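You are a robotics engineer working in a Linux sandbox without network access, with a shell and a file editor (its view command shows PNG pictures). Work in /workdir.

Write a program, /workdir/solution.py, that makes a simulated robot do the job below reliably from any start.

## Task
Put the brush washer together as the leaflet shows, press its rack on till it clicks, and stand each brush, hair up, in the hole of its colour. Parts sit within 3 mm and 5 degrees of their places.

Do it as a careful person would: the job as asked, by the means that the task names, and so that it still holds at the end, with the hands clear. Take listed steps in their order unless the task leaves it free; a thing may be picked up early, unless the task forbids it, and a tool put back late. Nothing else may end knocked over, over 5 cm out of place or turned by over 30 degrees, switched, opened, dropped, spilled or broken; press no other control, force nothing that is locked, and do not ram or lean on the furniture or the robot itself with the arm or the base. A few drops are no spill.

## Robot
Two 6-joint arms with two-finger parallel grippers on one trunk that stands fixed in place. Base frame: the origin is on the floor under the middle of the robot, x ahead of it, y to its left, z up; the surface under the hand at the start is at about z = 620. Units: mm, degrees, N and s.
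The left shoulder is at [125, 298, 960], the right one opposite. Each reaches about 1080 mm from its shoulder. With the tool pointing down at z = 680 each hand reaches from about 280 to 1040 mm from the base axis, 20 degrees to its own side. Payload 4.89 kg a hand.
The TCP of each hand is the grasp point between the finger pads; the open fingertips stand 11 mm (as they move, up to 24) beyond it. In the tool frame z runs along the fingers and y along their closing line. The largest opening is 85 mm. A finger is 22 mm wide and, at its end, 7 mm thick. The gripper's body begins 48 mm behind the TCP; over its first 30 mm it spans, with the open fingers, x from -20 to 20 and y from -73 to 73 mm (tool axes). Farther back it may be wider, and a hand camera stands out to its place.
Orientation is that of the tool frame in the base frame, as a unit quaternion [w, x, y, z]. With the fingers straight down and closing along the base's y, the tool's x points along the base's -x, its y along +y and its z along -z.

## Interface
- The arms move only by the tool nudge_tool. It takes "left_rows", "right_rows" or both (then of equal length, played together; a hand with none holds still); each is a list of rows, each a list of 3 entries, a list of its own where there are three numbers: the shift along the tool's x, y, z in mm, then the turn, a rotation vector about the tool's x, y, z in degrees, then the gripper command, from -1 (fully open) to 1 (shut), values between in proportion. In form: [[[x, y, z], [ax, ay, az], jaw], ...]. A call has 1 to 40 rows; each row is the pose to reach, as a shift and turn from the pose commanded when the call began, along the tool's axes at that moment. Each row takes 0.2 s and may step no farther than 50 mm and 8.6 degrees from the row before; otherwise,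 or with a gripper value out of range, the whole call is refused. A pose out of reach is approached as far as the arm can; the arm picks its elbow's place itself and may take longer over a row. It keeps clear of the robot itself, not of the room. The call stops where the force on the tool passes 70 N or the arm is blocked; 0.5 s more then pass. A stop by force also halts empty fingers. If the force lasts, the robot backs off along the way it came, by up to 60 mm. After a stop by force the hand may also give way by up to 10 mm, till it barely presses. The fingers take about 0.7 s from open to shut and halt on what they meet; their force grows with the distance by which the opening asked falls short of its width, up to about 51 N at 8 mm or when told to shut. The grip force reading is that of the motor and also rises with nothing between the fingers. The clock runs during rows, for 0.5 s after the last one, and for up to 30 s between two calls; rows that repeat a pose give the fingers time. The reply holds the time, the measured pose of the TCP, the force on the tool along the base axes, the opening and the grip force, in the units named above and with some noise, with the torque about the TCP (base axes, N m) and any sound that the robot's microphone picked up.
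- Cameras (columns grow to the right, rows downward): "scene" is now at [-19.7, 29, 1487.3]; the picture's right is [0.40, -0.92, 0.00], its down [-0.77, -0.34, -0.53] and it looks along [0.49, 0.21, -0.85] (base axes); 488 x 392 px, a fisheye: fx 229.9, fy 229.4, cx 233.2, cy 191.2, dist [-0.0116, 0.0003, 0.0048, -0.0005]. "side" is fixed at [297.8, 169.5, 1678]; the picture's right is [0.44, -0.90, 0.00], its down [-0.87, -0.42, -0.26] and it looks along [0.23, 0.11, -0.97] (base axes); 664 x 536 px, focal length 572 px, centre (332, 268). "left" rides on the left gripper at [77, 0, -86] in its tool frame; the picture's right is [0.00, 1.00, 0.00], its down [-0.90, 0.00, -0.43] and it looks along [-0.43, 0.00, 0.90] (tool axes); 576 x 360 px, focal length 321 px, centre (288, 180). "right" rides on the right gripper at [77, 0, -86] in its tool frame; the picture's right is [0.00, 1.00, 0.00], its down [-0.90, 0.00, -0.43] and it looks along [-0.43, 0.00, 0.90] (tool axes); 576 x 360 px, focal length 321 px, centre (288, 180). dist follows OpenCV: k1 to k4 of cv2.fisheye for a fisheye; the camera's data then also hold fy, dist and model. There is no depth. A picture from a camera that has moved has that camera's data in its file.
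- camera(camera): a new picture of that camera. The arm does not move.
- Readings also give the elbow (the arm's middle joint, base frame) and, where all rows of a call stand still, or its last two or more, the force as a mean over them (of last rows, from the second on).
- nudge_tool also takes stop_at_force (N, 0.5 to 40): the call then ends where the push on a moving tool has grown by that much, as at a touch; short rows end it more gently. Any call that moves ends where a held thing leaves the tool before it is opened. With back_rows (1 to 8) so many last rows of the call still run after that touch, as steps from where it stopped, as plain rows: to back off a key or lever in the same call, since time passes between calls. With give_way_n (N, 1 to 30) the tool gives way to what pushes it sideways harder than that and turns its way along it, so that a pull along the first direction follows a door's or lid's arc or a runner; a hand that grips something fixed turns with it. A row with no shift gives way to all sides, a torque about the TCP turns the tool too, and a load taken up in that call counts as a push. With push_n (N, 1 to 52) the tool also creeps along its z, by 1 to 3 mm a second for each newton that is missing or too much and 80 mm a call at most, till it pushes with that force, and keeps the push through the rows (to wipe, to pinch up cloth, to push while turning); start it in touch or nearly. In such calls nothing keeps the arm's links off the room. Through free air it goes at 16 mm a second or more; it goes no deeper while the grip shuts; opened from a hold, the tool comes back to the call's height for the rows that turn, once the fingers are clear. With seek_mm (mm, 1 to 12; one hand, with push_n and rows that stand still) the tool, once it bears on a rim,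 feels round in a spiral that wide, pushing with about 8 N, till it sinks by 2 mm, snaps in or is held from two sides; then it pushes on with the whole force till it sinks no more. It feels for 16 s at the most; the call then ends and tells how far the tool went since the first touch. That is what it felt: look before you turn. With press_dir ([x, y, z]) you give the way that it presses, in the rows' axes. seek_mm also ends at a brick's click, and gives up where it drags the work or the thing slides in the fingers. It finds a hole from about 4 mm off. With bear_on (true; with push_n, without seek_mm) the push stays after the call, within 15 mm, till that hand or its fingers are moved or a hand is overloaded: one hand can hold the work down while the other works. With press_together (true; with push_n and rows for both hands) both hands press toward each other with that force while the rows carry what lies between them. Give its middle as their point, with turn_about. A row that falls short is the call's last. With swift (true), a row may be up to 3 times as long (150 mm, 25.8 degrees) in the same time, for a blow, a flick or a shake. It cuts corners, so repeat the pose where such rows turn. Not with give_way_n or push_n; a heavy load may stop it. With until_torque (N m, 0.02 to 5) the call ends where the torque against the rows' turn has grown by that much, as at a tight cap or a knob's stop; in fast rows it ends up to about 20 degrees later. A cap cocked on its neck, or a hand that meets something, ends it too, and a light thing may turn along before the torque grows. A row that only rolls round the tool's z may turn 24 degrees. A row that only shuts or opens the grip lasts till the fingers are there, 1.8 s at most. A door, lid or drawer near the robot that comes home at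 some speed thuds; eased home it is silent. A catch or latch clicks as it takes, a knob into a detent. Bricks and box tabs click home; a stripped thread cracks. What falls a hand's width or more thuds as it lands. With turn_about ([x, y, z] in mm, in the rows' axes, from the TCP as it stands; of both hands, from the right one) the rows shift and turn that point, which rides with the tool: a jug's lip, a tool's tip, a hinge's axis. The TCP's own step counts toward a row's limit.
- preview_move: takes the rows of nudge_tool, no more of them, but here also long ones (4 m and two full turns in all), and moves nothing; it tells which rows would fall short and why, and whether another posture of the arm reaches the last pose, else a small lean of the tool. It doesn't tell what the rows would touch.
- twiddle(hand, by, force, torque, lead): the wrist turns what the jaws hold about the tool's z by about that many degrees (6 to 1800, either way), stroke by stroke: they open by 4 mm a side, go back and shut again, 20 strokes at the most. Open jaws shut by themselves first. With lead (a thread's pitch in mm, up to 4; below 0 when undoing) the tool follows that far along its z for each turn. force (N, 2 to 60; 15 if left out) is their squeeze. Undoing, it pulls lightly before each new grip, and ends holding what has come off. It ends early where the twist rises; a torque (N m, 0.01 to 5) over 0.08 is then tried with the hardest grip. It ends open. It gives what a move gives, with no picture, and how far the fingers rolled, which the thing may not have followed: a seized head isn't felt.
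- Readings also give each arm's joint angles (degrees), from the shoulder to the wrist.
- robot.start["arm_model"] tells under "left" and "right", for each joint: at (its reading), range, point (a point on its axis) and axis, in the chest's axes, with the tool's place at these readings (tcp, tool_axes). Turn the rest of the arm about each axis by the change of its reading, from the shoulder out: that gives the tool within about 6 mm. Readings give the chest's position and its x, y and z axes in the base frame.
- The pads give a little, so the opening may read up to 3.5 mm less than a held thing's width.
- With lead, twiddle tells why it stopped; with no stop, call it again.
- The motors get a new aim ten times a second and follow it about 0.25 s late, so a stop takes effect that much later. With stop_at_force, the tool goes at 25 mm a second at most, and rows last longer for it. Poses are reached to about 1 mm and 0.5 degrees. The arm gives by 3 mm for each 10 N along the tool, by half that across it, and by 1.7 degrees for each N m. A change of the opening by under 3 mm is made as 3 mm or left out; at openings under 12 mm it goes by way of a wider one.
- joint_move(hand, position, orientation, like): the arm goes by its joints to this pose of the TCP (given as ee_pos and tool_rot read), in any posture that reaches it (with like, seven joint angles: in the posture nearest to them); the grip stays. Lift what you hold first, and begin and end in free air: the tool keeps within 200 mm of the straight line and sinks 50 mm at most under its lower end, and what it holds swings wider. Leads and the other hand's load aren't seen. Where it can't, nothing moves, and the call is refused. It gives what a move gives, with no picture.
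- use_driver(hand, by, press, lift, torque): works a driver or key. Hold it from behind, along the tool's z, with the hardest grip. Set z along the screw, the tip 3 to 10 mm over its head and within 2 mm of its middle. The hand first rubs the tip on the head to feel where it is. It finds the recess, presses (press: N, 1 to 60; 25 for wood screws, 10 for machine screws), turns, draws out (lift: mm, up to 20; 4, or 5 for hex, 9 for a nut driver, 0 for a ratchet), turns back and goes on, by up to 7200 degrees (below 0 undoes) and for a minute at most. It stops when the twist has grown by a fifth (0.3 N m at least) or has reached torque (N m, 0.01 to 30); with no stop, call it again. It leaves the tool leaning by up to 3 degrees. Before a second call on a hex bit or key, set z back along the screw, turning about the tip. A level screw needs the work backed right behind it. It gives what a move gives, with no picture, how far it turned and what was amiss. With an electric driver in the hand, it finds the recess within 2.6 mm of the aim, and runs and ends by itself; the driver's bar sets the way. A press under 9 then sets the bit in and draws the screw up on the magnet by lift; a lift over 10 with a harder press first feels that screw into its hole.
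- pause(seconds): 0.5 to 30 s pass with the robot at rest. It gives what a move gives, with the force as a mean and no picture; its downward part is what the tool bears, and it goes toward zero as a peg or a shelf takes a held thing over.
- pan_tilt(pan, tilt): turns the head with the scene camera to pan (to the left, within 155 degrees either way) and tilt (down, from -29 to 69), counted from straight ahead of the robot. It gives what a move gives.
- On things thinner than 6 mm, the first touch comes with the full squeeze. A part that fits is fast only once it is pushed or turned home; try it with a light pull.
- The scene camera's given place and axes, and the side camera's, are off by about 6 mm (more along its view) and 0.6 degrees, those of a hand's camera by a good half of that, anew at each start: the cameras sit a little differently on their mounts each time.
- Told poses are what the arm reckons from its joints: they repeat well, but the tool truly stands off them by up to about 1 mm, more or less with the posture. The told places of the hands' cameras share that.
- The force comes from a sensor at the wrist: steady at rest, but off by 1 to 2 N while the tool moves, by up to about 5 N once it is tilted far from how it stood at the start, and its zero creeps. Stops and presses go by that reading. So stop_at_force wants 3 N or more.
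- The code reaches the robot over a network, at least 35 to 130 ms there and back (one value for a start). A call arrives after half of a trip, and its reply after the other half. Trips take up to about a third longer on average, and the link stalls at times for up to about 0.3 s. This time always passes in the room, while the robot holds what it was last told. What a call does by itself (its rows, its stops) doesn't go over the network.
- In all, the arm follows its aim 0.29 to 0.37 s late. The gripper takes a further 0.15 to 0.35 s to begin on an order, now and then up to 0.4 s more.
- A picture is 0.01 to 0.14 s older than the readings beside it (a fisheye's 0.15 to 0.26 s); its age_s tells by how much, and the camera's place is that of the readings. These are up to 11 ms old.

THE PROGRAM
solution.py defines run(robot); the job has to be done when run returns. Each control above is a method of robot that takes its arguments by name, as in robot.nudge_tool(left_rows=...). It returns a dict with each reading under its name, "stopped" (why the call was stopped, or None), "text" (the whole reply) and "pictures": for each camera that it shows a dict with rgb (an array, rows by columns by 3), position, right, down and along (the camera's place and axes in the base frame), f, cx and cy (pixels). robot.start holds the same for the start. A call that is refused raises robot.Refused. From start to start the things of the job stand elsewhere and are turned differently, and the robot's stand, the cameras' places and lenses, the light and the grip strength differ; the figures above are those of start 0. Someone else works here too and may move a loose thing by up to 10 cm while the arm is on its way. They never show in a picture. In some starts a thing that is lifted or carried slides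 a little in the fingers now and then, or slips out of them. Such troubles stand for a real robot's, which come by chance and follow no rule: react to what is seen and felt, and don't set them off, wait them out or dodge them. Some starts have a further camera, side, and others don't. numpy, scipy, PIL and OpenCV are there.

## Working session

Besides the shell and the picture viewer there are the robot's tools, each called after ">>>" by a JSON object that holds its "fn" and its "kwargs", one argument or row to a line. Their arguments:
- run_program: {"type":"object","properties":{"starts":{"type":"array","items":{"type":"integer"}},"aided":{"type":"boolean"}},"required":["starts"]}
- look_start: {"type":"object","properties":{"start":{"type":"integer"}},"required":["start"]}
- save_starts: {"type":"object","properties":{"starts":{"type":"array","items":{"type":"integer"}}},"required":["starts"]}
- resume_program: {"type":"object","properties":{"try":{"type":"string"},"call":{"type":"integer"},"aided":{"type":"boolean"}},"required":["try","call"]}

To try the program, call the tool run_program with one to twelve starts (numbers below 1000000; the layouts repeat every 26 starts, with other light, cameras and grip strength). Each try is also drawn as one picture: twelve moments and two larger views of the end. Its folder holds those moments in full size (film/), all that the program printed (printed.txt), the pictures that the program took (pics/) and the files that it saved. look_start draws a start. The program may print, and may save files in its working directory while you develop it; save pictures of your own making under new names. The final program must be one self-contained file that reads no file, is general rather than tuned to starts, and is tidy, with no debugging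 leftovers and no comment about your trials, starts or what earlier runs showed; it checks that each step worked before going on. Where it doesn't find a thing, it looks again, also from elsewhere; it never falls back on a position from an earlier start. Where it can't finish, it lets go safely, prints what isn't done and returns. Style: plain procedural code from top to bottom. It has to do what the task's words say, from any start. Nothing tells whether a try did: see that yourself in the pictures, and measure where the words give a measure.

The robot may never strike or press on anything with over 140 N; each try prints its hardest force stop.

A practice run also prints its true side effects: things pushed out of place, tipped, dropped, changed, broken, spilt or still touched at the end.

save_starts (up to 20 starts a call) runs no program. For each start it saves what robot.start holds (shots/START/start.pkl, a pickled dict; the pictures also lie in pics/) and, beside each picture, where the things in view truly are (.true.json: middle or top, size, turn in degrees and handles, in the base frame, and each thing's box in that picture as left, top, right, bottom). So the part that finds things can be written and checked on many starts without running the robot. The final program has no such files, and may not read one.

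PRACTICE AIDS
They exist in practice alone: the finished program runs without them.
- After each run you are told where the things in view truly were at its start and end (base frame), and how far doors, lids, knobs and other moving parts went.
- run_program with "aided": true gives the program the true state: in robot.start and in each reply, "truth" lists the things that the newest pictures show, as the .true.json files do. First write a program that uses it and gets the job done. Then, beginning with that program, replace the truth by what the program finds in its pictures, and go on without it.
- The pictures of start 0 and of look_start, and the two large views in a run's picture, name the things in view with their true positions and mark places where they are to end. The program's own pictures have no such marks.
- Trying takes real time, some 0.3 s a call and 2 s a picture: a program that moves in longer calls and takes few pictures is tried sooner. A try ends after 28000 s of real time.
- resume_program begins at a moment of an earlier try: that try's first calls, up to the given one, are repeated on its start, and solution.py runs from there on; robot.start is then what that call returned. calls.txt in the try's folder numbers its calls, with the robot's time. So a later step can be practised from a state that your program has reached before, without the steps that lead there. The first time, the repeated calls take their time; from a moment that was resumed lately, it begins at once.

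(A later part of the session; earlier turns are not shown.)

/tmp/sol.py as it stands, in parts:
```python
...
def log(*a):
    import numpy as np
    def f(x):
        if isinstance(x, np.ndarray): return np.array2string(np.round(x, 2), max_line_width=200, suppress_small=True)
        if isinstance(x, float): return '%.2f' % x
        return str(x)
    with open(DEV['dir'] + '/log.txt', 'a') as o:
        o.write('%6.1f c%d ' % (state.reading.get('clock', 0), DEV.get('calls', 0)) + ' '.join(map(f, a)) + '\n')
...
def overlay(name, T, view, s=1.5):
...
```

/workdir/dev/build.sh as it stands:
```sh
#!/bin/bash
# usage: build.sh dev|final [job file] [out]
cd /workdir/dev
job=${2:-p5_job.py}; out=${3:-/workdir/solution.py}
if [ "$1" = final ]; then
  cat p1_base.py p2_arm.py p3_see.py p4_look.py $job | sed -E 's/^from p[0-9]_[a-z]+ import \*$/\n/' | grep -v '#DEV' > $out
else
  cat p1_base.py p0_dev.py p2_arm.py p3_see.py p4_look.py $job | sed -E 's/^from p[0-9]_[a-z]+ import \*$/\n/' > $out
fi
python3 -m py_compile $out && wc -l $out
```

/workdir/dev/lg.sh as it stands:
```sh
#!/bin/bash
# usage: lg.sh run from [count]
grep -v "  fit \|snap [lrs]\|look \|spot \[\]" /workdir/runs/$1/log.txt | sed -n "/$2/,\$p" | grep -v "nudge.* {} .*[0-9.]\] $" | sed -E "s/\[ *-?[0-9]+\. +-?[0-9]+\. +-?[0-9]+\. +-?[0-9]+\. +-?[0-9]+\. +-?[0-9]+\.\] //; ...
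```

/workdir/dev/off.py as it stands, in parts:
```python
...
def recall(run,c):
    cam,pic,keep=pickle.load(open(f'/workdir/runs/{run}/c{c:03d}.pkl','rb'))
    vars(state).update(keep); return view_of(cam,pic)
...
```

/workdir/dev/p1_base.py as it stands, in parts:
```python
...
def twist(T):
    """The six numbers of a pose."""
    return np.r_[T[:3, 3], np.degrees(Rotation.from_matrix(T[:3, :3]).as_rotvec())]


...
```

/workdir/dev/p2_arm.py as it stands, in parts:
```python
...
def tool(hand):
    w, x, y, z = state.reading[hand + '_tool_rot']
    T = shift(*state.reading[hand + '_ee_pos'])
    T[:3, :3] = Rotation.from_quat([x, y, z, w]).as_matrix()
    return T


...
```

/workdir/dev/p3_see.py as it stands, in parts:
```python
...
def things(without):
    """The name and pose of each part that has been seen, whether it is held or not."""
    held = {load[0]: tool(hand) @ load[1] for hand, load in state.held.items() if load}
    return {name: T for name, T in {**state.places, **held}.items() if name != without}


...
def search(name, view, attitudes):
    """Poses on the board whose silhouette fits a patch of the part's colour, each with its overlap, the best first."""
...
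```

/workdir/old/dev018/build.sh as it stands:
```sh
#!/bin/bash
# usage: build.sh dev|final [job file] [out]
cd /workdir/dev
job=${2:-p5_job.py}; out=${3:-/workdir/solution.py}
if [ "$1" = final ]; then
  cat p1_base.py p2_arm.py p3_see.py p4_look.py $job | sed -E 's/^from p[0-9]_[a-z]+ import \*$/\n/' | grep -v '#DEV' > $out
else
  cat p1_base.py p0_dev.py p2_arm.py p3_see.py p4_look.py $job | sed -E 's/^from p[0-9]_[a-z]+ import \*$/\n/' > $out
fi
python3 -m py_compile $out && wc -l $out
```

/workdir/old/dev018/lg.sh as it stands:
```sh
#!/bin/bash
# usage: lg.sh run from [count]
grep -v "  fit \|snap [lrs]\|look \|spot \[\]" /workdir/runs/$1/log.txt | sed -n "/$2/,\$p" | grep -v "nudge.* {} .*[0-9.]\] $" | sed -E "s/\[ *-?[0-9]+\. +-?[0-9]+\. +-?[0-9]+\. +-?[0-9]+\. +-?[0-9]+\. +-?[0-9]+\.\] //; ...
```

```bash
cd /workdir; for r in runs/02[1-5]_start*; do echo $r; grep -h "pick .*brush\| down \| seated \[" $r/log.txt | sed -n '/brush/,$p' | cut -c1-130; done | head -150
```

```text
runs/021_start106
 931.9 c335 pick red brush right 5.85 [ -9.55   0.   119.55   0.   135.     0.  ] 28.50
1009.9 c363 down [-0.11 -0.15 51.08 -0.02  0.14  0.17]
1012.0 c364 seated [-0.21 -0.2  51.08 -0.08  0.14  0.02]
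1085.7 c389 down [ 0.7   0.37 36.55  0.18 -0.31 -0.22]
1087.7 c390 seated [ 0.55  0.13 36.63 -0.18 -0.2  -0.24]
1163.7 c419 down [ 0.56  0.16 13.01 -0.05 -0.03 -0.15]
1165.7 c420 seated [ 0.36  0.35 12.97 -0.15  0.08 -0.18]
1242.5 c447 pick red brush right 23.11 [-21.43   0.    93.03  81.72   0.   160.38] 19.50
1337.7 c474 pick red brush right 11.14 [-19.77   0.   118.5    0.   144.     0.  ] 28.50
1429.4 c503 down [ 0.64  0.11 10.99  0.11 -0.19 -0.2 ]
1435.9 c504 seated [ 0.67 -0.11 -5.25  0.12 -0.08  0.16]
1497.1 c522 pick yellow brush right 6.00 [ -9.55   0.   119.55   0.   135.     0.  ] 28.50
1577.6 c550 down [-0.09  0.23 10.39  0.2  -0.   -0.19]
1584.0 c551 seated [ 0.27 -0.07 -4.79  0.2  -0.11 -0.19]
1645.3 c569 pick green brush right 6.01 [ -9.55   0.   119.55   0.   135.     0.  ] 28.50
1699.4 c594 down [ 0.18 -0.21 11.51 -0.09  0.16  0.07]
1705.3 c595 seated [ 0.01  0.3  -3.38 -0.09  0.11  0.07]
1762.2 c615 pick green brush right 3.42 [   3.86    0.    132.57 -175.03   -0.     42.02] 28.50
runs/021_start108
 754.3 c307 pick red brush right 5.76 [ -6.01   0.   116.01   0.   135.     0.  ] 28.50
 809.1 c334 down [-0.13 -0.76 11.81 -0.1   0.21 -0.1 ]
 814.8 c335 seated [-0.51 -0.69 -1.69 -0.2   0.21 -0.14]
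 854.1 c351 pick yellow brush right 5.78 [ -6.01   0.   116.01   0.   135.     0.  ] 28.50
 910.3 c382 down [-0.04  0.1  11.51 -0.04 -0.03 -0.09]
 915.9 c383 seated [-0.61  0.19 -2.09 -0.04 -0.03 -0.09]
 956.7 c399 pick green brush right 5.76 [ -6.01   0.   116.01   0.   135.     0.  ] 28.50
1009.3 c425 down [-0.65 -0.35 10.75 -0.21  0.19  0.25]
1014.2 c426 seated [-1.03 -0.35 -0.44 -0.21  0.19  0.25]
runs/021_start114
 798.4 c302 pick red brush right 6.23 [ -9.55   0.   119.55   0.   135.     0.  ] 28.50
 858.2 c328 down [-0.05 -0.22 10.82  0.08 -0.1  -0.07]
 863.8 c329 seated [-0.14  0.14 -2.67  0.08 -0.2  -0.07]
 900.6 c344 pick yellow brush left 5.58 [ -6.01   0.   116.01   0.   135.     0.  ] 28.50
 957.3 c371 down [-0.76  0.04 10.59  0.2   0.22  0.17]
 963.3 c372 seated [-0.57 -0.07 -3.81  0.2   0.22  0.17]
 996.6 c386 pick green brush right 6.07 [ -9.55   0.   119.55   0.   135.     0.  ] 28.50
1057.3 c412 down [ 0.29 -0.39 11.64 -0.27 -0.14  0.39]
1063.2 c413 seated [ 0.19 -0.28 -2.36 -0.27 -0.14  0.39]
runs/021_start119
 991.1 c345 pick red brush right 6.13 [ -6.01   0.   116.01   0.   135.     0.  ] 28.50
1053.4 c372 down [ 0.09 -0.04 10.31 -0.05  0.03  0.06]
1059.8 c373 seated [ 0.38  0.15 -4.89 -0.05  0.03  0.06]
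1096.8 c388 pick yellow brush left 5.65 [ -6.01   0.   101.01   0.   135.     0.  ] 28.50
1154.6 c415 down [-0.89  0.86 10.7   0.24  0.25 -0.1 ]
1160.4 c416 seated [-0.89  0.36 -3.2   0.24  0.25 -0.1 ]
1193.2 c430 pick green brush right 5.77 [ -6.01   0.   101.01   0.   135.     0.  ] 28.50
1252.2 c456 down [ 0.28  0.08 10.66 -0.08 -0.11 -0.19]
1258.0 c457 seated [ 0.43  0.28 -2.13 -0.08 -0.26 -0.19]
runs/021_start124
 755.0 c311 pick red brush right 6.45 [ -9.55   0.   119.55   0.   135.     0.  ] 28.50
 810.6 c337 down [ 0.49  1.   10.69  0.29 -0.09 -0.25]
 817.0 c338 seated [ 0.72  0.6  -4.59  0.14 -0.24 -0.19]
 858.5 c354 pick yellow brush right 6.30 [ -9.55   0.   104.55   0.   135.     0.  ] 28.50
 915.2 c379 down [-0.28  0.81 10.77  0.19  0.1   0.07]
 921.2 c380 seated [ 0.2   0.64 -3.1   0.19 -0.05  0.07]
 962.7 c396 pick green brush right 5.83 [ -9.55   0.   119.55   0.   135.     0.  ] 28.50
1017.0 c421 down [ 0.43  0.38 11.35  0.08 -0.15  0.04]
1023.5 c422 seated [ 0.54  0.68 -4.32  0.19 -0.25  0.08]
runs/021_start129
 927.3 c335 pick red brush right 6.54 [ -9.55   0.   104.55   0.   135.     0.  ] 28.50
 984.2 c361 down [-0.19  0.25 10.79  0.09  0.16  0.16]
 989.5 c362 seated [ 0.15  0.17 -1.58  0.15  0.01  0.31]
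1029.8 c377 pick yellow brush right 6.22 [ -9.55   0.   104.55   0.   135.     0.  ] 28.50
1083.9 c402 down [ 0.32 -0.92 11.08 -0.29 -0.17 -0.02]
1089.7 c403 seated [ 0.51  0.19 -3.1  -0.18 -0.28  0.02]
1130.8 c419 pick green brush right 6.51 [ -9.55   0.   104.55   0.   135.     0.  ] 28.50
1186.8 c444 down [-0.08  0.14 10.5  -0.02  0.03 -0.23]
1192.8 c445 seated [ 0.03  0.46 -3.58 -0.02 -0.12 -0.23]
runs/022_start135
 754.3 c300 pick red brush right 6.06 [ -6.01   0.   116.01   0.   135.     0.  ] 28.50
 809.6 c327 down [ 0.95  0.36 10.67  0.17 -0.39 -0.07]
 814.6 c328 seated [ 0.5   0.28 -0.43  0.17 -0.39 -0.07]
 855.5 c344 pick yellow brush right 6.00 [ -6.01   0.   116.01   0.   135.     0.  ] 28.50
 910.3 c370 down [-0.16 -0.05 11.3   0.12  0.04 -0.13]
 915.3 c371 seated [-0.33  0.37 -0.3   0.12  0.04 -0.13]
 956.4 c387 pick green brush right 5.91 [ -6.01   0.   116.01   0.   135.     0.  ] 28.50
1009.1 c412 down [ 0.13 -0.22 10.99 -0.18 -0.05 -0.16]
1014.7 c413 seated [ 0.06 -0.29 -2.71 -0.18 -0.05 -0.16]
runs/022_start136
 834.9 c316 pick red brush right 5.69 [ -6.01   0.   116.01   0.   135.     0.  ] 28.50
 892.0 c342 down [ 0.35 -0.19 10.88 -0.06 -0.19  0.17]
 897.4 c343 seated [-0.14  0.28 -0.82 -0.06 -0.19  0.17]
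 938.8 c359 pick yellow brush right 5.84 [ -6.01   0.   116.01   0.   135.     0.  ] 28.50
 994.3 c384 down [-0.19 -0.21 11.06  0.1  -0.12 -0.23]
 999.3 c385 seated [-0.03 -0.34  0.16  0.1  -0.12 -0.23]
1040.8 c401 pick green brush right 5.68 [ -6.01   0.   116.01   0.   135.     0.  ] 28.50
1096.7 c426 down [ 0.71 -0.15 10.84  0.11 -0.13  0.02]
1102.2 c427 seated [ 0.45 -0.05 -2.26  0.11 -0.13  0.02]
runs/022_start139
 952.5 c351 pick red brush right 6.15 [ -9.55   0.   104.55   0.   135.     0.  ] 28.50
1032.0 c380 down [ 0.06  0.01 10.6  -0.09 -0.01  0.32]
1037.8 c381 seated [ 0.04  0.16 -2.47 -0.09 -0.16  0.32]
1110.2 c403 pick yellow brush right 6.09 [ -9.55   0.   104.55   0.   135.     0.  ] 28.50
1186.9 c431 down [-0.97  0.29 10.38  0.19  0.35 -0.08]
1192.7 c432 seated [-0.47 -0.05 -3.1   0.19  0.25 -0.08]
1255.5 c450 pick green brush right 6.10 [ -9.55   0.   104.55   0.   135.     0.  ] 28.50
1386.8 c512 down [ 3.21 -0.38 10.94 -0.11  0.13  0.24]
1393.2 c513 seated [ 2.84 -0.22 -5.26 -0.11  0.13  0.24]
runs/022_start141
 696.2 c287 pick red brush right 6.01 [ -6.01   0.   116.01   0.   135.     0.  ] 28.50
 751.3 c313 down [ 0.52 -0.95 10.98 -0.24 -0.    0.07]
 756.6 c314 seated [ 0.07 -0.94 -1.62 -0.24 -0.    0.07]
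 797.4 c330 pick yellow brush right 5.86 [ -6.01   0.   116.01   0.   135.     0.  ] 28.50
 853.1 c356 down [-0.03  0.69 10.95  0.15  0.15 -0.11]
 858.9 c357 seated [-0.85 -0.19 -2.85  0.11  0.15 -0.  ]
 900.4 c373 pick green brush right 5.85 [ -6.01   0.   116.01   0.   135.     0.  ] 28.50
 955.0 c399 down [ 0.49 -0.73 11.16 -0.19 -0.11  0.26]
 960.1 c400 seated [ 0.06 -0.53 -0.14 -0.19 -0.11  0.26]
runs/022_start142
 783.7 c296 pick red brush right 6.18 [ -9.55   0.   104.55   0.   135.     0.  ] 28.50
 839.3 c322 down [-0.    0.48 10.65  0.05 -0.08 -0.05]
 845.5 c323 seated [ 0.28  0.57 -4.35  0.05 -0.08 -0.05]
 886.5 c339 pick yellow brush right 6.16 [ -9.55   0.   104.55   0.   135.     0.  ] 28.50
 942.0 c365 down [-0.66 -0.25 10.42  0.07  0.22 -0.11]
 947.7 c366 seated [-0.56 -0.16 -2.76  0.07  0.12 -0.11]
 989.4 c382 pick green brush right 6.14 [ -9.55   0.   104.55   0.   135.     0.  ] 28.50
1043.2 c407 down [-0.2   0.04 10.51  0.02  0.1   0.25]
1048.7 c408 seated [-0.08  0.23 -1.89  0.02  0.1   0.25]
runs/022_start143
 815.5 c286 pick red brush right 7.89 [ -6.01   0.   101.01   0.   135.     0.  ] 28.50
 879.4 c313 down [-0.34 -0.01 11.06  0.08  0.19 -0.06]
 884.8 c314 seated [-0.57  0.5  -0.44 -0.03  0.19 -0.1 ]
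 921.0 c328 pick yellow brush right 7.78 [-14.16   0.   120.29   0.   126.     0.  ] 28.50
 987.6 c355 down [ 0.4   0.71 11.66  0.32 -0.09  0.19]
 992.1 c356 seated [ 0.39  0.85  2.19  0.42 -0.19  0.24]
1027.9 c370 pick green brush right 6.43 [ -9.55   0.   104.55   0.   135.     0.  ] 28.50
1091.6 c396 down [-0.04  0.05 10.88  0.01  0.11 -0.31]
1096.0 c397 seated [-0.06  0.16  1.78  0.01  0.11 -0.31]
runs/023_start138
runs/023_start144
 418.1 c140 pick green brush right 20.93 [-12.37   0.   164.37   0.   135.     0.  ] 27
 777.5 c233 down [-0.15 -0.27 11.36  0.04 -0.1  -0.02]
 782.2 c234 seated [-0.64  0.1   1.18  0.15  0.15 -0.04]
 880.0 c271 down [ 0.37  0.22  2.73  0.33 -0.21  0.02]
 882.7 c272 seated [-0.02 -0.04  0.13  0.22 -0.21  0.02]
1183.0 c375 down [ 0.15 -0.15  3.23 -0.18  0.09 -0.14]
1185.2 c376 seated [ 0.73 -0.13  2.83 -0.13 -0.42  0.01]
1248.3 c398 pick red brush right 6.13 [ -9.55   0.   119.55   0.   135.     0.  ] 28.50
1304.5 c423 down [ 0.43 -0.19 10.91 -0.27 -0.07 -0.03]
1310.2 c424 seated [ 0.08 -0.14 -1.29 -0.32 -0.07  0.07]
1355.0 c440 pick yellow brush right 6.05 [ -9.55   0.   119.55   0.   135.     0.  ] 28.50
1413.5 c465 down [ 0.39 -0.49 10.81 -0.03 -0.15 -0.12]
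1419.3 c466 seated [ 0.65 -0.14 -2.86 -0.03 -0.3  -0.12]
1461.3 c482 pick green brush right 5.88 [ -9.55   0.   119.55   0.   135.     0.  ] 28.50
1516.3 c507 down [-0.03 -0.05 11.07 -0.1   0.12 -0.02]
1522.2 c508 seated [-0.28  0.44 -3.03  0.    0.12  0.03]
runs/023_start147
 587.5 c198 pick green brush left 13.01 [ -8.49   0.   152.   127.28   0.   127.28] 27
 844.8 c273 down [-0.59 -0.09  3.5   0.05  0.03  0.38]
```

```bash
cd /workdir; grep -n "snap" runs/025_start175/log.txt | tail -24; cat > /tmp/a.py <<'E'
from off import *
ims=[]
for c in (465,466,492,493):
    try: v=recall('025_start175',c)
    except Exception as e: print(c,e); continue
    T=things(None)['green brush']
    print(c,v.camera,twist(tool('left')),twist(T))
    ims.append(overlay('green brush',T,v,s=1.6))
cv2.imwrite('/tmp/v.png',np.concatenate([np.concatenate(ims[:2],1),np.concatenate(ims[2:],1)],0))
E
cd dev; timeout 120 python3 /tmp/a.py 2>&1 || (cp /tmp/a.py a_.py; timeout 120 python3 a_.py)
```

```text
930:1357.1 c463 snap right cpu 307.63
931:1358.4 c465 snap left cpu 307.73
932:1358.4 c466 snap right cpu 307.82
956:1363.7 c470 snap left cpu 308.62
957:1363.7 c471 snap right cpu 308.72
981:1367.8 c475 snap left cpu 309.54
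982:1367.8 c476 snap right cpu 309.63
1006:1372.0 c480 snap left cpu 310.41
1007:1372.0 c481 snap right cpu 310.51
1031:1377.0 c485 snap left cpu 311.36
1032:1377.0 c486 snap right cpu 311.46
1061:1388.2 c492 snap left cpu 312.32
1062:1388.2 c493 snap right cpu 312.41
1092:1411.6 c499 snap right cpu 313.46
1093:1412.9 c501 snap left cpu 313.56
1094:1412.9 c502 snap right cpu 313.66
1118:1418.2 c506 snap left cpu 314.51
1119:1418.2 c507 snap right cpu 314.60
1143:1422.5 c511 snap left cpu 315.39
1144:1422.5 c512 snap right cpu 315.49
1168:1426.5 c516 snap left cpu 316.32
1169:1426.5 c517 snap right cpu 316.42
1198:1437.6 c523 snap left cpu 317.34
1199:1437.6 c524 snap right cpu 317.45
465 name 'recall' is not defined
466 name 'recall' is not defined
492 name 'recall' is not defined
493 name 'recall' is not defined
Traceback (most recent call last):
  File "/tmp/a.py", line 9, in <module>
    cv2.imwrite('/tmp/v.png',np.concatenate([np.concatenate(ims[:2],1),np.concatenate(ims[2:],1)],0))
    ^^^
NameError: name 'cv2' is not defined
465 left [ 514.8   514.9   855.7    52.19 -126.76   21.65] [ 508.25  508.08  736.85    0.21   -0.06 -135.2 ]
466 right [ 514.8   514.9   855.7    52.19 -126.76   21.65] [ 508.25  508.08  736.85    0.21   -0.06 -135.2 ]
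492 left [ 515.7   512.1   816.1    51.6  -125.68   24.4 ] [ 509.62  507.7   677.79    0.37   -0.42 -134.77]
493 right [ 515.7   512.1   816.1    51.6  -125.68   24.4 ] [ 509.62  507.7   677.79    0.37   -0.42 -134.77]
```

View /tmp/v.png

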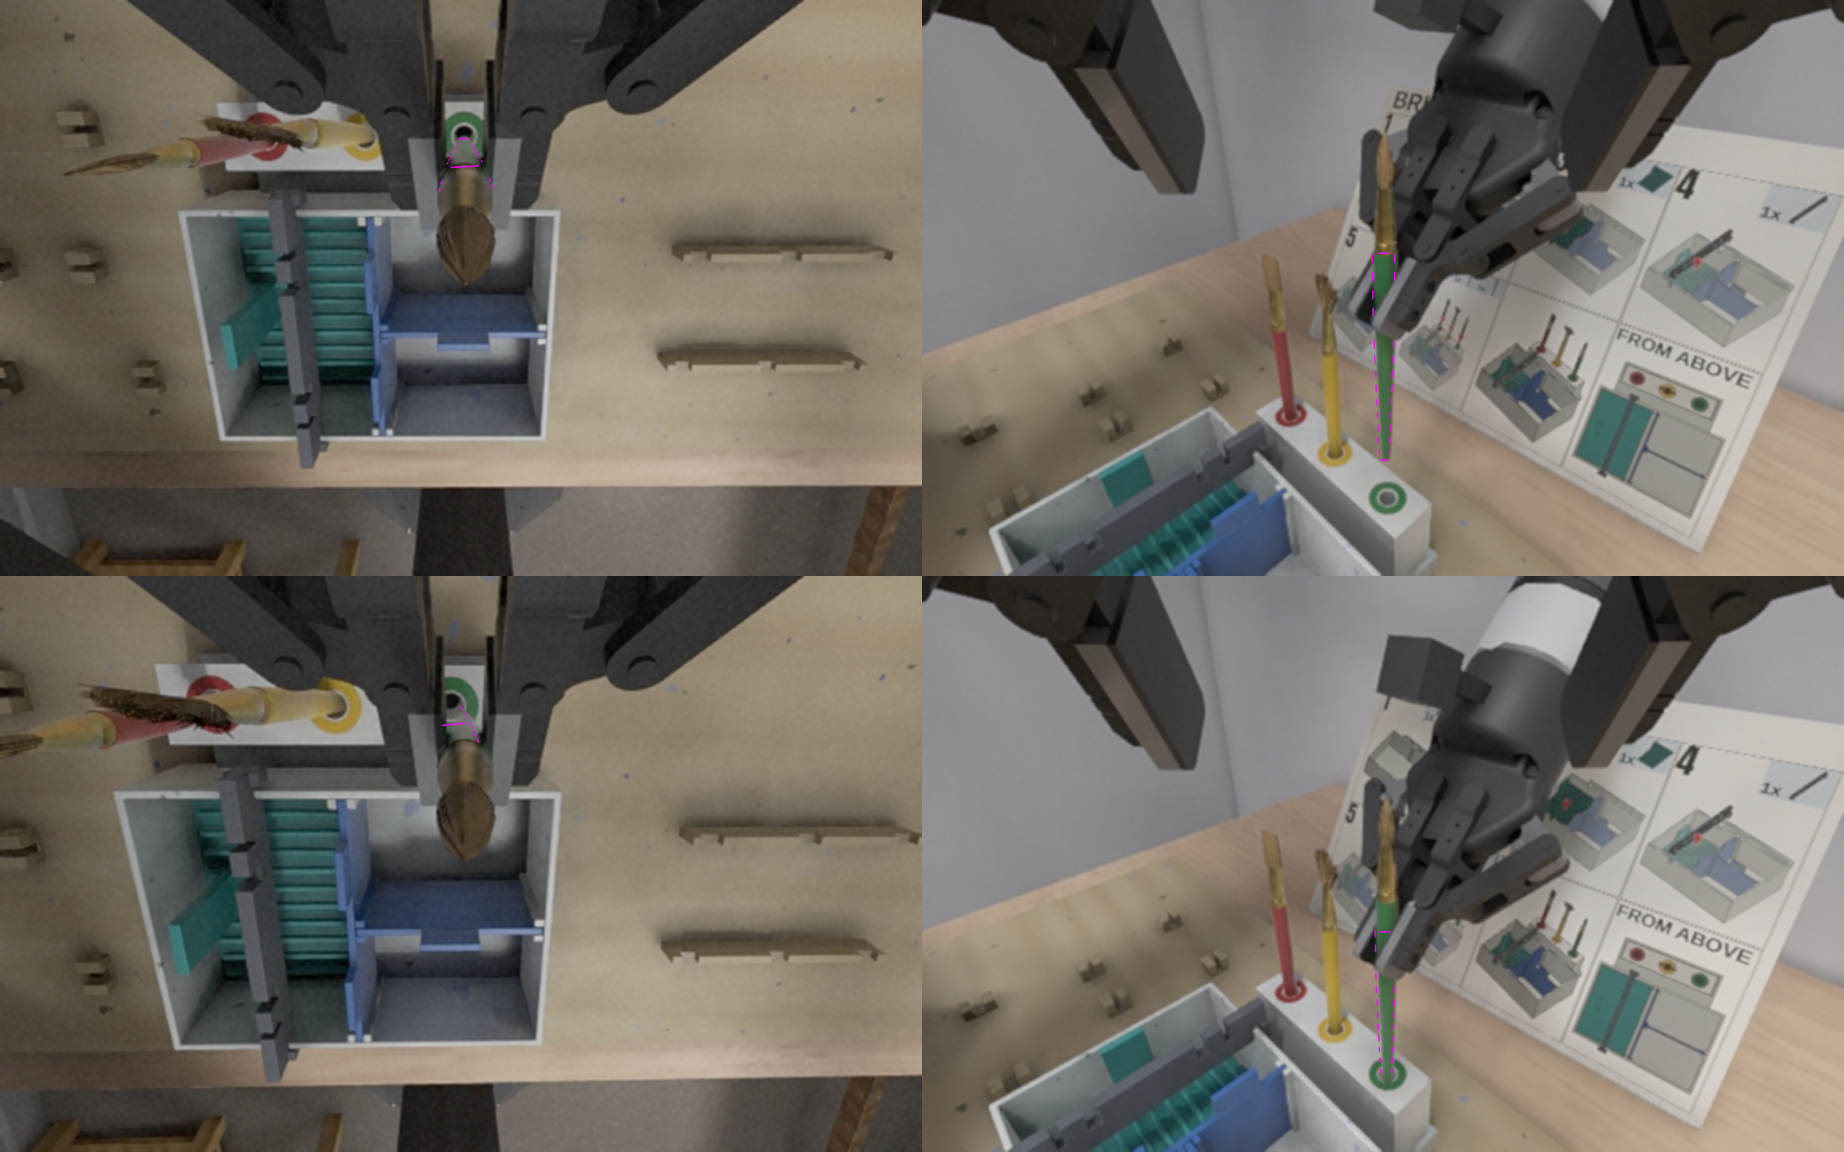

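```bash
cd /workdir; cat > /tmp/j.py <<'E'
import glob,re,numpy as np
for f in sorted(glob.glob('/workdir/runs/02[1-5]_start*/log.txt')):
    L=open(f).read().split('\n')
    for i,l in enumerate(L):
        m=re.match(r'\s*\S+ (c\d+) hold ([a-z ]+) \[(.*)\]',l)
        if m:
            x=np.array(m[3].split(),float)
            if np.abs(x[:3]).max()>2 :
                j=i-2
                fits=[]
                while '  fit' in L[j] and m[2] in L[j]: fits.append(L[j]); j-=1
                first=re.search(r'(\d) share (\S+) w (\d+)',fits[-1]).groups() if fits else None
                print(f.split('/')[-2],m[1],m[2],x,'narrow',first,'n',len(fits),'->',L[i-1].split()[-2:])
E
python3 /tmp/j.py; grep -h " hold " runs/02[1-5]_start*/log.txt | wc -l; sed -n 956,978p runs/025_start175/log.txt | cut -c1-200
```

```text
021_start106 c224 comb [-0.56 -0.01  2.01 -0.05  1.68 -0.23] narrow ('2', '0.92', '68') n 1 -> ['0.92', '67.53']
021_start106 c381 red brush [ 7.65 -0.02 12.24 -0.03 -0.08  0.03] narrow ('2', '0.70', '35') n 16 -> ['0.80', '35.28']
021_start106 c393 red brush [ 4.15 -0.18  1.84 -0.07 -5.4   0.06] narrow ('2', '0.82', '21') n 16 -> ['0.87', '24.63']
021_start106 c406 red brush [ 5.590e+00 -1.000e-02  2.235e+01  4.000e-02  4.180e+00 -3.000e-02] narrow ('2', '0.59', '35') n 16 -> ['0.77', '42.50']
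021_start106 c423 red brush [ 3.94 -0.07  7.44 -0.06 -1.78  0.05] narrow ('2', '0.80', '25') n 16 -> ['0.86', '25.31']
021_start106 c542 yellow brush [-2.77  0.07 -2.28  0.11 -0.04 -0.09] narrow ('2', '0.87', '36') n 16 -> ['0.87', '36.00']
021_start106 c586 green brush [-5.74 -0.03  3.23  0.05  4.   -0.04] narrow ('2', '0.71', '34') n 16 -> ['0.84', '33.28']
021_start108 c326 red brush [-1.07  0.13 -2.79 -0.01  0.83  0.02] narrow ('2', '0.94', '35') n 1 -> ['0.94', '34.58']
021_start108 c369 yellow brush [-1.06  0.06 -2.35 -0.03  0.7   0.05] narrow ('2', '0.97', '34') n 1 -> ['0.97', '33.68']
021_start108 c417 green brush [-3.59  0.14 -4.21 -0.05  2.45  0.07] narrow ('2', '0.87', '34') n 16 -> ['0.94', '29.75']
021_start114 c320 red brush [-0.39  0.08 -2.97 -0.    0.32  0.02] narrow ('2', '0.88', '39') n 1 -> ['0.88', '39.09']
021_start114 c363 yellow brush [ 1.15  0.11  2.86 -0.05 -0.63  0.05] narrow ('2', '0.88', '45') n 16 -> ['0.88', '44.65']
021_start114 c404 green brush [-0.72  0.03 -4.12 -0.04  0.23  0.06] narrow ('2', '0.77', '39') n 16 -> ['0.77', '39.19']
021_start119 c129 short divider [ 3.38  0.31  0.23  0.09 -0.31  0.06] narrow ('2', '0.99', '53') n 1 -> ['0.99', '52.75']
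021_start119 c407 yellow brush [ 1.36  0.15  4.19 -0.13 -0.99  0.12] narrow ('2', '0.85', '37') n 16 -> ['0.92', '35.65']
021_start119 c448 green brush [-0.18  0.05 -3.82  0.01  0.2  -0.01] narrow ('2', '0.81', '38') n 16 -> ['0.81', '37.97']
021_start129 c353 red brush [-2.42  0.17 -2.76  0.04  2.1  -0.04] narrow ('2', '0.84', '27') n 16 -> ['0.92', '27.60']
021_start129 c394 yellow brush [-3.43  0.09 -1.83 -0.02 -0.09  0.03] narrow ('2', '0.96', '27') n 1 -> ['0.96', '27.37']
021_start129 c436 green brush [ 0.29  0.12 -2.19  0.05 -0.2  -0.05] narrow ('2', '0.73', '30') n 16 -> ['0.79', '29.89']
022_start135 c319 red brush [-1.34  0.11 -2.3  -0.01 -0.38  0.  ] narrow ('2', '0.95', '30') n 1 -> ['0.95', '30.40']
022_start136 c258 rack [  38.08    0.23   52.38  145.91    0.17 -105.37] narrow ('2', '0.88', '91') n 1 -> ['0.88', '90.82']
022_start136 c261 rack [  38.09    0.18   52.52  145.9     0.19 -105.41] narrow ('1', '1.00', '32') n 1 -> ['1.00', '31.98']
022_start136 c269 rack [  37.92    0.22   52.64  145.88    0.2  -105.41] narrow ('2', '0.89', '91') n 1 -> ['0.89', '91.31']
022_start136 c275 rack [ 36.03   0.3   57.63 149.57   0.26 -99.97] narrow ('1', '0.54', '30') n 16 -> ['1.00', '32.69']
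022_start136 c376 yellow brush [ 2.17  0.21  0.95 -0.05  1.63  0.03] narrow ('2', '0.93', '31') n 1 -> ['0.93', '31.38']
022_start136 c423 green brush [ 0.21 -0.09  2.82 -0.04  1.31  0.05] narrow ('2', '0.83', '30') n 16 -> ['0.91', '28.94']
022_start139 c120 short divider [-0.09  0.49 13.71  0.08 -0.18  0.17] narrow ('2', '0.53', '37') n 16 -> ['0.89', '36.11']
022_start139 c476 green brush [ 4.12 -0.17  5.68 -0.15 -5.91  0.12] narrow ('2', '0.80', '23') n 16 -> ['0.89', '21.78']
022_start139 c481 green brush [-4.16  0.4  -5.55  0.22  7.   -0.25] narrow ('2', '0.81', '25') n 16 -> ['0.87', '34.08']
022_start141 c190 comb [ 0.06  0.11  2.52  0.01 -0.03  0.02] narrow ('2', '0.86', '71') n 16 -> ['0.86', '71.04']
022_start141 c257 rack [-1.43  0.08  4.49 -0.08  9.24  0.12] narrow ('2', '0.84', '73') n 16 -> ['0.97', '68.60']
022_start142 c99 short divider [ 0.14  0.31 15.18  0.04 -0.27  0.05] narrow ('2', '0.61', '39') n 16 -> ['0.95', '39.33']
022_start143 c188 comb [ 0.01 -0.05  2.38 -0.23  1.77  0.2 ] narrow ('2', '0.91', '98') n 1 -> ['0.91', '98.42']
022_start143 c310 red brush [-1.48 -0.16 -2.17 -0.1  -0.19  0.1 ] narrow ('2', '0.97', '34') n 1 -> ['0.97', '33.98']
023_start147 c210 green brush [-1.92  0.68 -5.16 -0.04 11.76 -0.02] narrow ('1', '0.99', '7') n 9 -> ['0.99', '6.88']
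023_start147 c232 green brush [-1.25  0.06  2.68  0.03 -1.86  0.12] narrow ('1', '0.78', '8') n 14 -> ['0.88', '8.09']
023_start147 c305 rack [ 2.18  0.26  2.08 -0.03 -0.21  0.47] narrow ('1', '0.95', '48') n 1 -> ['0.95', '48.48']
023_start147 c309 rack [-3.08  0.    1.87 -0.    0.12 -0.04] narrow ('1', '0.64', '49') n 16 -> ['0.96', '46.61']
025_start148 c309 rack [-4.5090e+01  6.0000e-02  5.7120e+01  1.4558e+02 -9.1000e-01  1.0585e+02] narrow ('1', '0.91', '42') n 1 -> ['0.91', '42.00']
025_start148 c313 rack [ 1.888e+01 -7.000e-02  1.320e+01  1.100e-01 -2.000e-01 -1.000e-02] narrow ('1', '0.79', '19') n 16 -> ['1.00', '24.00']
025_start164 c125 short divider [ 0.66  0.05  2.2  -0.08 -1.01 -0.05] narrow ('2', '0.91', '40') n 1 -> ['0.91', '40.09']
025_start164 c517 yellow brush [-2.68  0.15  0.42 -0.04 -0.64  0.03] narrow ('2', '0.95', '25') n 1 -> ['0.95', '24.74']
025_start175 c127 short divider [ 0.6   0.22  4.5   0.11 -0.26  0.06] narrow ('2', '0.98', '59') n 1 -> ['0.98', '58.72']
025_start175 c228 comb [-3.   -0.06  7.76 -0.34 -4.03 -0.3 ] narrow ('2', '0.44', '95') n 16 -> ['0.96', '92.34']
025_start175 c424 yellow brush [ 2.2   0.32 -0.78 -0.15 -0.07 -0.12] narrow ('2', '0.86', '22') n 16 -> ['0.86', '21.83']
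025_start175 c471 green brush [-3.56  0.72 -1.06 -0.3   0.3  -0.19] narrow ('2', '0.80', '19') n 16 -> ['0.88', '17.44']
025_start175 c476 green brush [-9.41  0.29 11.67 -0.15 -0.63 -0.14] narrow ('2', '0.79', '18') n 16 -> ['0.95', '12.36']
025_start175 c481 green brush [-2.36  0.66  1.27 -0.32 -0.83 -0.29] narrow ('2', '0.83', '18') n 16 -> ['0.88', '16.72']
025_start175 c507 green brush [ 3.4   0.13 -3.43  0.05  0.14  0.08] narrow ('2', '0.73', '19') n 16 -> ['0.82', '18.57']
407
1363.7 c470 snap left cpu 308.62
1363.7 c471 snap right cpu 308.72
1363.7 c471   fit 272 rack 2 share 0.99 w 49 x [ 0.15 -0.08  0.4  -0.   -0.04  0.02] at [472.78 544.73 636.15   0.13  -0.28 -45.04]
1363.7 c471 washer rack 0.99 49.25
1363.7 c471   fit 273 green brush 2 share 0.80 w 19 x [-0.52 -0.09 -0.56 -0.11  0.34 -0.12] at [ 509.14  508.5   703.79    0.17    0.11 -135.21]
1363.7 c471   fit 274 green brush 2 share 0.81 w 18 x [-1.4   0.37 -0.94 -0.13  0.65 -0.11] at [ 508.98  509.01  703.48   -0.19   -0.03 -135.24]
1363.7 c471   fit 275 green brush 2 share 0.85 w 19 x [ 0.15  0.07 -0.56 -0.13 15.02 -0.22] at [ 509.04  508.89  704.21    0.51    0.38 -135.19]
1363.7 c471   fit 276 green brush 2 share 0.88 w 17 x [ -3.37   0.82  -0.89  -0.32 -14.7   -0.15] at [ 509.89  511.08  702.01    0.14    0.35 -135.3 ]
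1363.7 c471   fit 277 green brush 2 share 0.36 w 26 x [-0.33  0.1  -1.05 -0.02  1.5  -0.06] at [ 551.34  550.4   714.55   34.08   13.96 -131.63]
1363.7 c471   fit 278 green brush 2 share 0.32 w 34 x [-5.83 -0.46  1.91 -0.15  3.21 -0.07] at [ 465.57  464.76  722.79  -38.37  -15.77 -130.74]
1363.7 c471   fit 279 green brush 2 share 0.77 w 18 x [ 4.06  0.44 -6.42  0.07  0.75  0.11] at [ 509.13  508.31  699.24   -0.17   -0.44 -135.25]
1363.7 c471   fit 280 green brush 2 share 0.77 w 14 x [-0.49  0.11 -2.92 -0.15 13.83 -0.25] at [ 510.16  510.23  693.62    1.89    1.   -135.18]
1363.7 c471   fit 281 green brush 2 share 0.91 w 11 x [  1.75   0.23   0.01  -0.06 -14.14  -0.03] at [ 508.94  508.45  693.44   -0.4    -0.26 -135.24]
1363.7 c471   fit 282 green brush 2 share 0.28 w 20 x [-3.39  0.29 -2.79  0.06 -4.61  0.32] at [ 563.02  561.03  707.56   41.35   16.45 -130.1 ]
1363.7 c471   fit 283 green brush 2 share 0.32 w 34 x [ 0.72 -0.37 -6.48 -0.16  2.94 -0.05] at [ 466.27  465.63  721.02  -38.06  -15.64 -130.83]
1363.7 c471   fit 284 green brush 2 share 0.91 w 12 x [ 4.07  0.37 -5.29 -0.17 -0.17 -0.14] at [ 509.56  509.82  686.29    0.76    0.43 -135.24]
1363.7 c471   fit 285 green brush 2 share 0.84 w 12 x [-0.62  0.25 -9.62 -0.16 14.39 -0.23] at [ 510.45  510.71  686.76    1.24    0.7  -135.2 ]
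1363.7 c471   fit 286 green brush 2 share 0.90 w 11 x [ 11.84   0.46  -5.32  -0.09 -14.52  -0.04] at [ 509.05  509.02  692.66    0.04   -0.03 -135.24]
1363.7 c471   fit 287 green brush 2 share 0.32 w 20 x [-4.08  0.61 -2.48 -0.11 -9.27 -0.09] at [ 570.2   570.05  700.43   46.49   19.18 -128.56]
1363.7 c471   fit 288 green brush 2 share 0.33 w 27 x [-9.6   0.44  5.97 -0.2  -4.97 -0.06] at [ 476.41  476.95  683.87  -28.88  -11.8  -132.74]
1363.7 c471 hold? green brush 0.88 17.44
1363.7 c471 hold green brush [-3.56  0.72 -1.06 -0.3   0.3  -0.19]
1363.7 c471 offset [-3.01 -1.63 57.62 -0.41 -0.02 -0.26]
```

```bash
cd /workdir; grep -v "  fit \|snap [lrs]\|look \|spot \[\]\|nudge" runs/025_start133/log.txt | sed -n '/===== long/,/===== short/p' | cut -c1-170; for r in runs/02[1-5]_start*; do echo $r $(grep -v "  fit \|nudge" $r/log.txt | awk '/=====/{printf " %s:", $4} / peck /{printf "p"} /TROUBLE/{printf "T"}'); done
```

```text
 116.0 c50 ===== long divider
 116.0 c50 seated? long divider [116.33 239.54  -4.03   2.9   -2.83 -90.01]
 121.0 c53 inspect long divider 1 0.93 [ 86.64 240.52   3.47   2.73  -2.65 -89.93]
 131.2 c56 inspect long divider 2 0.93 [ 85.99 240.06   3.8    2.52  -2.63 -90.03]
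 131.2 c56 seated? long divider [115.6  240.06  -1.54   2.41  -2.59 -90.03]
 131.2 c56 pick long divider right 1.24 [-35.     0.    53.39   0.   180.     0.  ] 22
 163.0 c65 arrived [ 0.05 -0.13 -0.35 -0.17  0.16 -0.17]
 167.6 c67 goal long divider 0 0.79 0
 167.6 c67 way right 4 25
 183.3 c74 washer basin 0.96 244.57
 183.3 c74 hold? long divider 0.95 48.45
 183.3 c74 hold long divider [-0.33  0.21 -0.08  0.03  0.27  0.06]
 183.3 c74 offset [ -0.44  -0.38 105.59   0.09   0.52  -0.3 ]
 187.8 c79 washer basin 0.96 234.73
 187.8 c79 hold? long divider 0.94 48.37
 187.8 c79 hold long divider [ 0.81  0.05 -0.77  0.11 -0.27 -0.12]
 187.8 c79 offset [-0.64 -0.14 72.08 -0.02 -0.25  0.34]
 189.8 c80 offset [ 0.56 -0.31 68.68 -0.02 -0.25 -0.12]
 191.7 c81 peck [ 0.36 -0.3  64.38 -0.02 -0.25 -0.12]
 193.8 c83 offset [-1.86  0.09 68.81  0.1   0.21 -0.11]
 196.3 c84 peck [-1.07  0.6  64.44  0.1   0.33 -0.11]
 198.8 c86 offset [ 0.85  0.24 67.61 -0.02 -0.13  0.46]
 200.5 c87 peck [ 0.85  0.24 65.41 -0.02 -0.13  0.46]
 202.7 c89 offset [ 0.66 -1.21 68.11 -0.02 -0.13 -0.12]
 205.1 c90 peck [ 0.36 -1.03 64.68  0.1  -0.25 -0.  ]
 207.6 c92 offset [-0.86  0.63 67.81 -0.36  0.21 -0.35]
 210.2 c93 peck [-0.57  1.07 63.44  0.1   0.33 -0.34]
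 212.8 c95 offset [-2.45 -0.18 68.01 -0.02 -0.13  0.11]
 215.0 c96 peck [-2.25  0.03 65.21 -0.02 -0.13  0.11]
 218.1 c98 offset [ 2.35 -0.47 68.01 -0.02 -0.13  0.11]
 220.1 c99 peck [ 3.07  0.01 66.42  0.1  -0.48  0.23]
 220.9 c100 TROUBLE the long divider found no way in
 222.6 c101 goal long divider 0 0.85 0
 228.8 c102 way right 2 25
 238.9 c109 washer basin 0.96 245.20
 238.9 c109 hold? long divider 0.93 47.44
 238.9 c109 hold long divider [-0.64 -0.01  0.64 -0.01  0.25  0.06]
 238.9 c109 offset [  2.24  -0.05 104.18   0.28   0.33   0.43]
 243.3 c114 washer basin 0.95 238.01
 243.3 c114 hold? long divider 0.93 57.11
 243.3 c114 hold long divider [-0.16 -0.15  0.5   0.1   0.3   0.31]
 243.3 c114 offset [ 0.04 -0.16 70.23  0.14  0.22 -0.4 ]
 245.1 c115 offset [-0.47 -0.08 68.06  0.14  0.33  0.06]
 252.0 c117 down [-0.1   0.15 10.86  0.14  0.33  0.06]
 256.6 c118 seated [ 0.21 -0.03  1.07  0.03 -0.01  0.06]
 262.1 c124 washer basin 0.97 247.13
 262.1 c124 left long divider 0.94 85.48
 262.1 c124 seated? long divider [ 0.35 -0.01  0.54  0.04 -0.24  0.1 ]
 262.1 c124 ===== short divider
runs/021_start106 long: short: scrub: comb: rack: red:TT yellow: green:TTTTTTTTTT
runs/021_start108 long: short: scrub:T comb: rack: red: yellow: green:
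runs/021_start114 long: short: scrub: comb: rack: red: yellow: green:
runs/021_start119 long: short:T scrub: comb: rack: red: yellow: green:
runs/021_start124 long: short: scrub: comb: rack:T red: yellow: green:
runs/021_start129 long:T short: scrub: comb: rack: red: yellow: green:
runs/022_start135 long: short: scrub: comb: rack: red: yellow: green:
runs/022_start136 long: short: scrub: comb: rack:TTTT red: yellow: green:
runs/022_start139 long: short: scrub:T comb: rack:T red: yellow: green:pppppp
runs/022_start141 long: short: scrub: comb: rack: red: yellow: green:
runs/022_start142 long: short: scrub: comb:T rack: red: yellow: green:
runs/022_start143 long: short: scrub: comb: rack: red: yellow: green:
runs/023_start138 long: short: scrub:TTTTTTTTTT
runs/023_start144 long: short: scrub: comb: rack: red: yellow: green:
runs/023_start147 long: short: scrub: comb: rack: red: yellow: green:
runs/023_start149 long: short: scrub: comb:TTTTTTTTTT
runs/024_start149
runs/025_start133 long:pppppppT short: scrub: comb: rack: red: yellow: green:
runs/025_start148 long: short: scrub:TTT comb: rack:T red: yellow: green:
runs/025_start164 long: short: scrub: comb:T rack: red: yellow: green:
runs/025_start175 long: short: scrub: comb:p rack:T red: yellow: green:TTTTTTTTTTgrep: runs/024_start149/log.txt: No such file or directory
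```

```bash
cd /workdir; grep -n "no way" runs/02[1-5]_start*/log.txt | cut -c1-160; dev/lg.sh 025_start148 "c140 " 40 200
```

```text
runs/022_start136/log.txt:549: 674.7 c247 no way right [ 31.3   68.56  42.51  90.62 120.05 126.86]
runs/023_start138/log.txt:310: 397.7 c145 TROUBLE there was no way to pick up the scrub plate
runs/023_start138/log.txt:347: 499.6 c159 TROUBLE there was no way to pick up the scrub plate
runs/023_start138/log.txt:383: 600.8 c173 TROUBLE there was no way to pick up the scrub plate
runs/023_start138/log.txt:419: 702.8 c187 TROUBLE there was no way to pick up the scrub plate
runs/023_start138/log.txt:455: 804.7 c201 TROUBLE there was no way to pick up the scrub plate
runs/023_start138/log.txt:491: 906.1 c215 TROUBLE there was no way to pick up the scrub plate
runs/023_start138/log.txt:527:1007.9 c229 TROUBLE there was no way to pick up the scrub plate
runs/023_start138/log.txt:563:1109.9 c243 TROUBLE there was no way to pick up the scrub plate
runs/023_start138/log.txt:599:1211.8 c257 TROUBLE there was no way to pick up the scrub plate
runs/023_start138/log.txt:635:1314.1 c271 TROUBLE there was no way to pick up the scrub plate
runs/023_start149/log.txt:416: 645.8 c208 no way left [-62.29  21.07 128.95 106.35 101.99 -12.28]
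runs/025_start133/log.txt:192: 220.9 c100 TROUBLE the long divider found no way in
runs/025_start148/log.txt:292: 403.7 c150 no way left [-31.87  35.05 113.64 148.95  89.76  71.83]
runs/025_start148/log.txt:294: 403.7 c150 no way left [ -31.87   35.05  113.64  148.95   89.76 -108.17]
runs/025_start148/log.txt:296: 403.7 c150 no way left [-36.44  35.21 112.64 144.59  81.44  66.99]
runs/025_start148/log.txt:299: 408.4 c151 no way left [-31.87  35.05 113.64 148.95  89.76  71.83]
runs/025_start148/log.txt:302: 413.1 c152 no way left [-31.87  34.98 113.64 148.88  89.76 -18.17]
runs/025_start148/log.txt:304: 413.1 c152 no way left [-30.45  37.58 105.07 134.3   92.35 -16.59]
runs/025_start148/log.txt:306: 413.1 c152 no way left [-31.87  34.98 113.64 148.88  89.76 161.83]
runs/025_start148/log.txt:309: 417.9 c153 no way left [-31.87  35.05 113.64 148.95  89.76  71.83]
runs/025_start148/log.txt:312: 422.2 c154 no way left [-31.87  34.98 113.64 148.88  89.76 -18.17]
runs/025_start148/log.txt:314: 422.2 c154 no way left [-30.45  37.58 105.07 134.3   92.35 -16.59]
runs/025_start148/log.txt:316: 422.2 c154 no way left [-31.87  34.98 113.64 148.88  89.76 161.83]
runs/025_start148/log.txt:318: 422.2 c154 no way left [-33.54  34.13 121.44 164.3   86.71 160.42]
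runs/025_start148/log.txt:322: 453.5 c155 no way left [-33.62  35.94 118.71 154.64  90.   -38.62]
runs/025_start148/log.txt:355: 504.1 c173 no way left [  0.67  27.84 112.53 140.48  90.06  90.9 ]
 369.8 c140 washer basin 0.95 255.81
 369.8 c140 left short divider 0.94 52.54
 369.8 c140 seated? short divider [-0.15 0.22 0.13 0.1 0.16 0.14]
 369.8 c140 ===== scrub plate
 369.8 c140 seated? scrub plate [ -14.79 366.87 -4.81 0.02 -0.3 -166.4 ]
 386.7 c145 inspect scrub plate 1 0.97 [ -43.82 421.42 -0.44 0.58 -0.08 -166.74]
 400.1 c149 inspect scrub plate 2 0.97 [ -43.94 421.24 -0.34 0.5 -0.16 -166.57]
 400.1 c149 seated? scrub plate [ -14.42 367.57 -5.44 0.36 -0.12 -166.52]
 400.1 c149 pick scrub plate left 1.63 [ -0. 26.4 52.87 -127.28 -127.28 -0. ] 46
 403.7 c150 no way left [-31.87 35.05 113.64 148.95 89.76 71.83]
 403.7 c150 pick scrub plate left 1.78 [ -0. 26.4 52.87 -127.28 127.28 0. ] 46
 403.7 c150 no way left [ -31.87 35.05 113.64 148.95 89.76 -108.17]
 403.7 c150 pick scrub plate left 2.30 [ -0. 25.17 52.77 -122.59 -122.59 -9.65] 46
 403.7 c150 no way left [-36.44 35.21 112.64 144.59 81.44 66.99]
 403.7 c150 pick scrub plate left 2.43 [ -0. 26.4 52.87 -127.28 -127.28 -0. ] 37
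 408.4 c151 no way left [-31.87 35.05 113.64 148.95 89.76 71.83]
 408.4 c151 pick scrub plate left 3.98 [ -0. 26.4 53.45 180. 0. 0. ] 24
 413.1 c152 no way left [-31.87 34.98 113.64 148.88 89.76 -18.17]
 413.1 c152 pick scrub plate left 4.00 [ -1.32 26.4 53.34 179.45 0. 14.12] 24
 413.1 c152 no way left [-30.45 37.58 105.07 134.3 92.35 -16.59]
 413.1 c152 pick scrub plate left 4.22 [ -0. 26.4 53.45 0. 180. 0. ] 24
 413.1 c152 no way left [-31.87 34.98 113.64 148.88 89.76 161.83]
 413.1 c152 pick scrub plate left 4.29 [ -0. 26.4 52.87 -127.28 -127.28 -0. ] 46
 417.9 c153 no way left [-31.87 35.05 113.64 148.95 89.76 71.83]
 417.9 c153 pick scrub plate left 6.34 [ -0. 26.4 53.45 180. 0. 0. ] 24
 422.2 c154 no way left [-31.87 34.98 113.64 148.88 89.76 -18.17]
 422.2 c154 pick scrub plate left 6.36 [ -1.32 26.4 53.34 179.45 0. 14.12] 24
 422.2 c154 no way left [-30.45 37.58 105.07 134.3 92.35 -16.59]
 422.2 c154 pick scrub plate left 6.56 [ -0. 26.4 53.45 0. 180. 0. ] 24
 422.2 c154 no way left [-31.87 34.98 113.64 148.88 89.76 161.83]
 422.2 c154 pick scrub plate left 6.70 [ 1.32 26.4 53.34 -0. -171. -0. ] 24
 422.2 c154 no way left [-33.54 34.13 121.44 164.3 86.71 160.42]
 422.2 c154 bare push left -0.42 [1.8, 1.8, 1.8, 1.8, 1.8, 1.8, 1.9, 2.0, 2.0, 2.0, 2.0, 2.0]
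 422.2 c154 push left scrub plate [-70.93 395.58 14.73 0. 0. -5.27] [20. 0.09 0. ]
 453.5 c155 no way left [-33.62 35.94 118.71 154.64 90. -38.62]
 453.5 c155 TROUBLE the left hand could not get down beside the scrub plate
 453.5 c155 seated? scrub plate [ -14.42 367.57 -5.44 0.36 -0.12 -166.52]
 459.7 c159 inspect scrub plate 1 0.96 [ -44.25 421.18 0.86 -0.23 -0.29 -166.45]
 473.4 c163 inspect scrub plate 2 0.96 [ -44. 421.32 0.08 0.44 -0.1 -166.53]
 473.4 c163 seated? scrub plate [ -14.48 367.66 -5.02 0.3 -0.06 -166.49]
```

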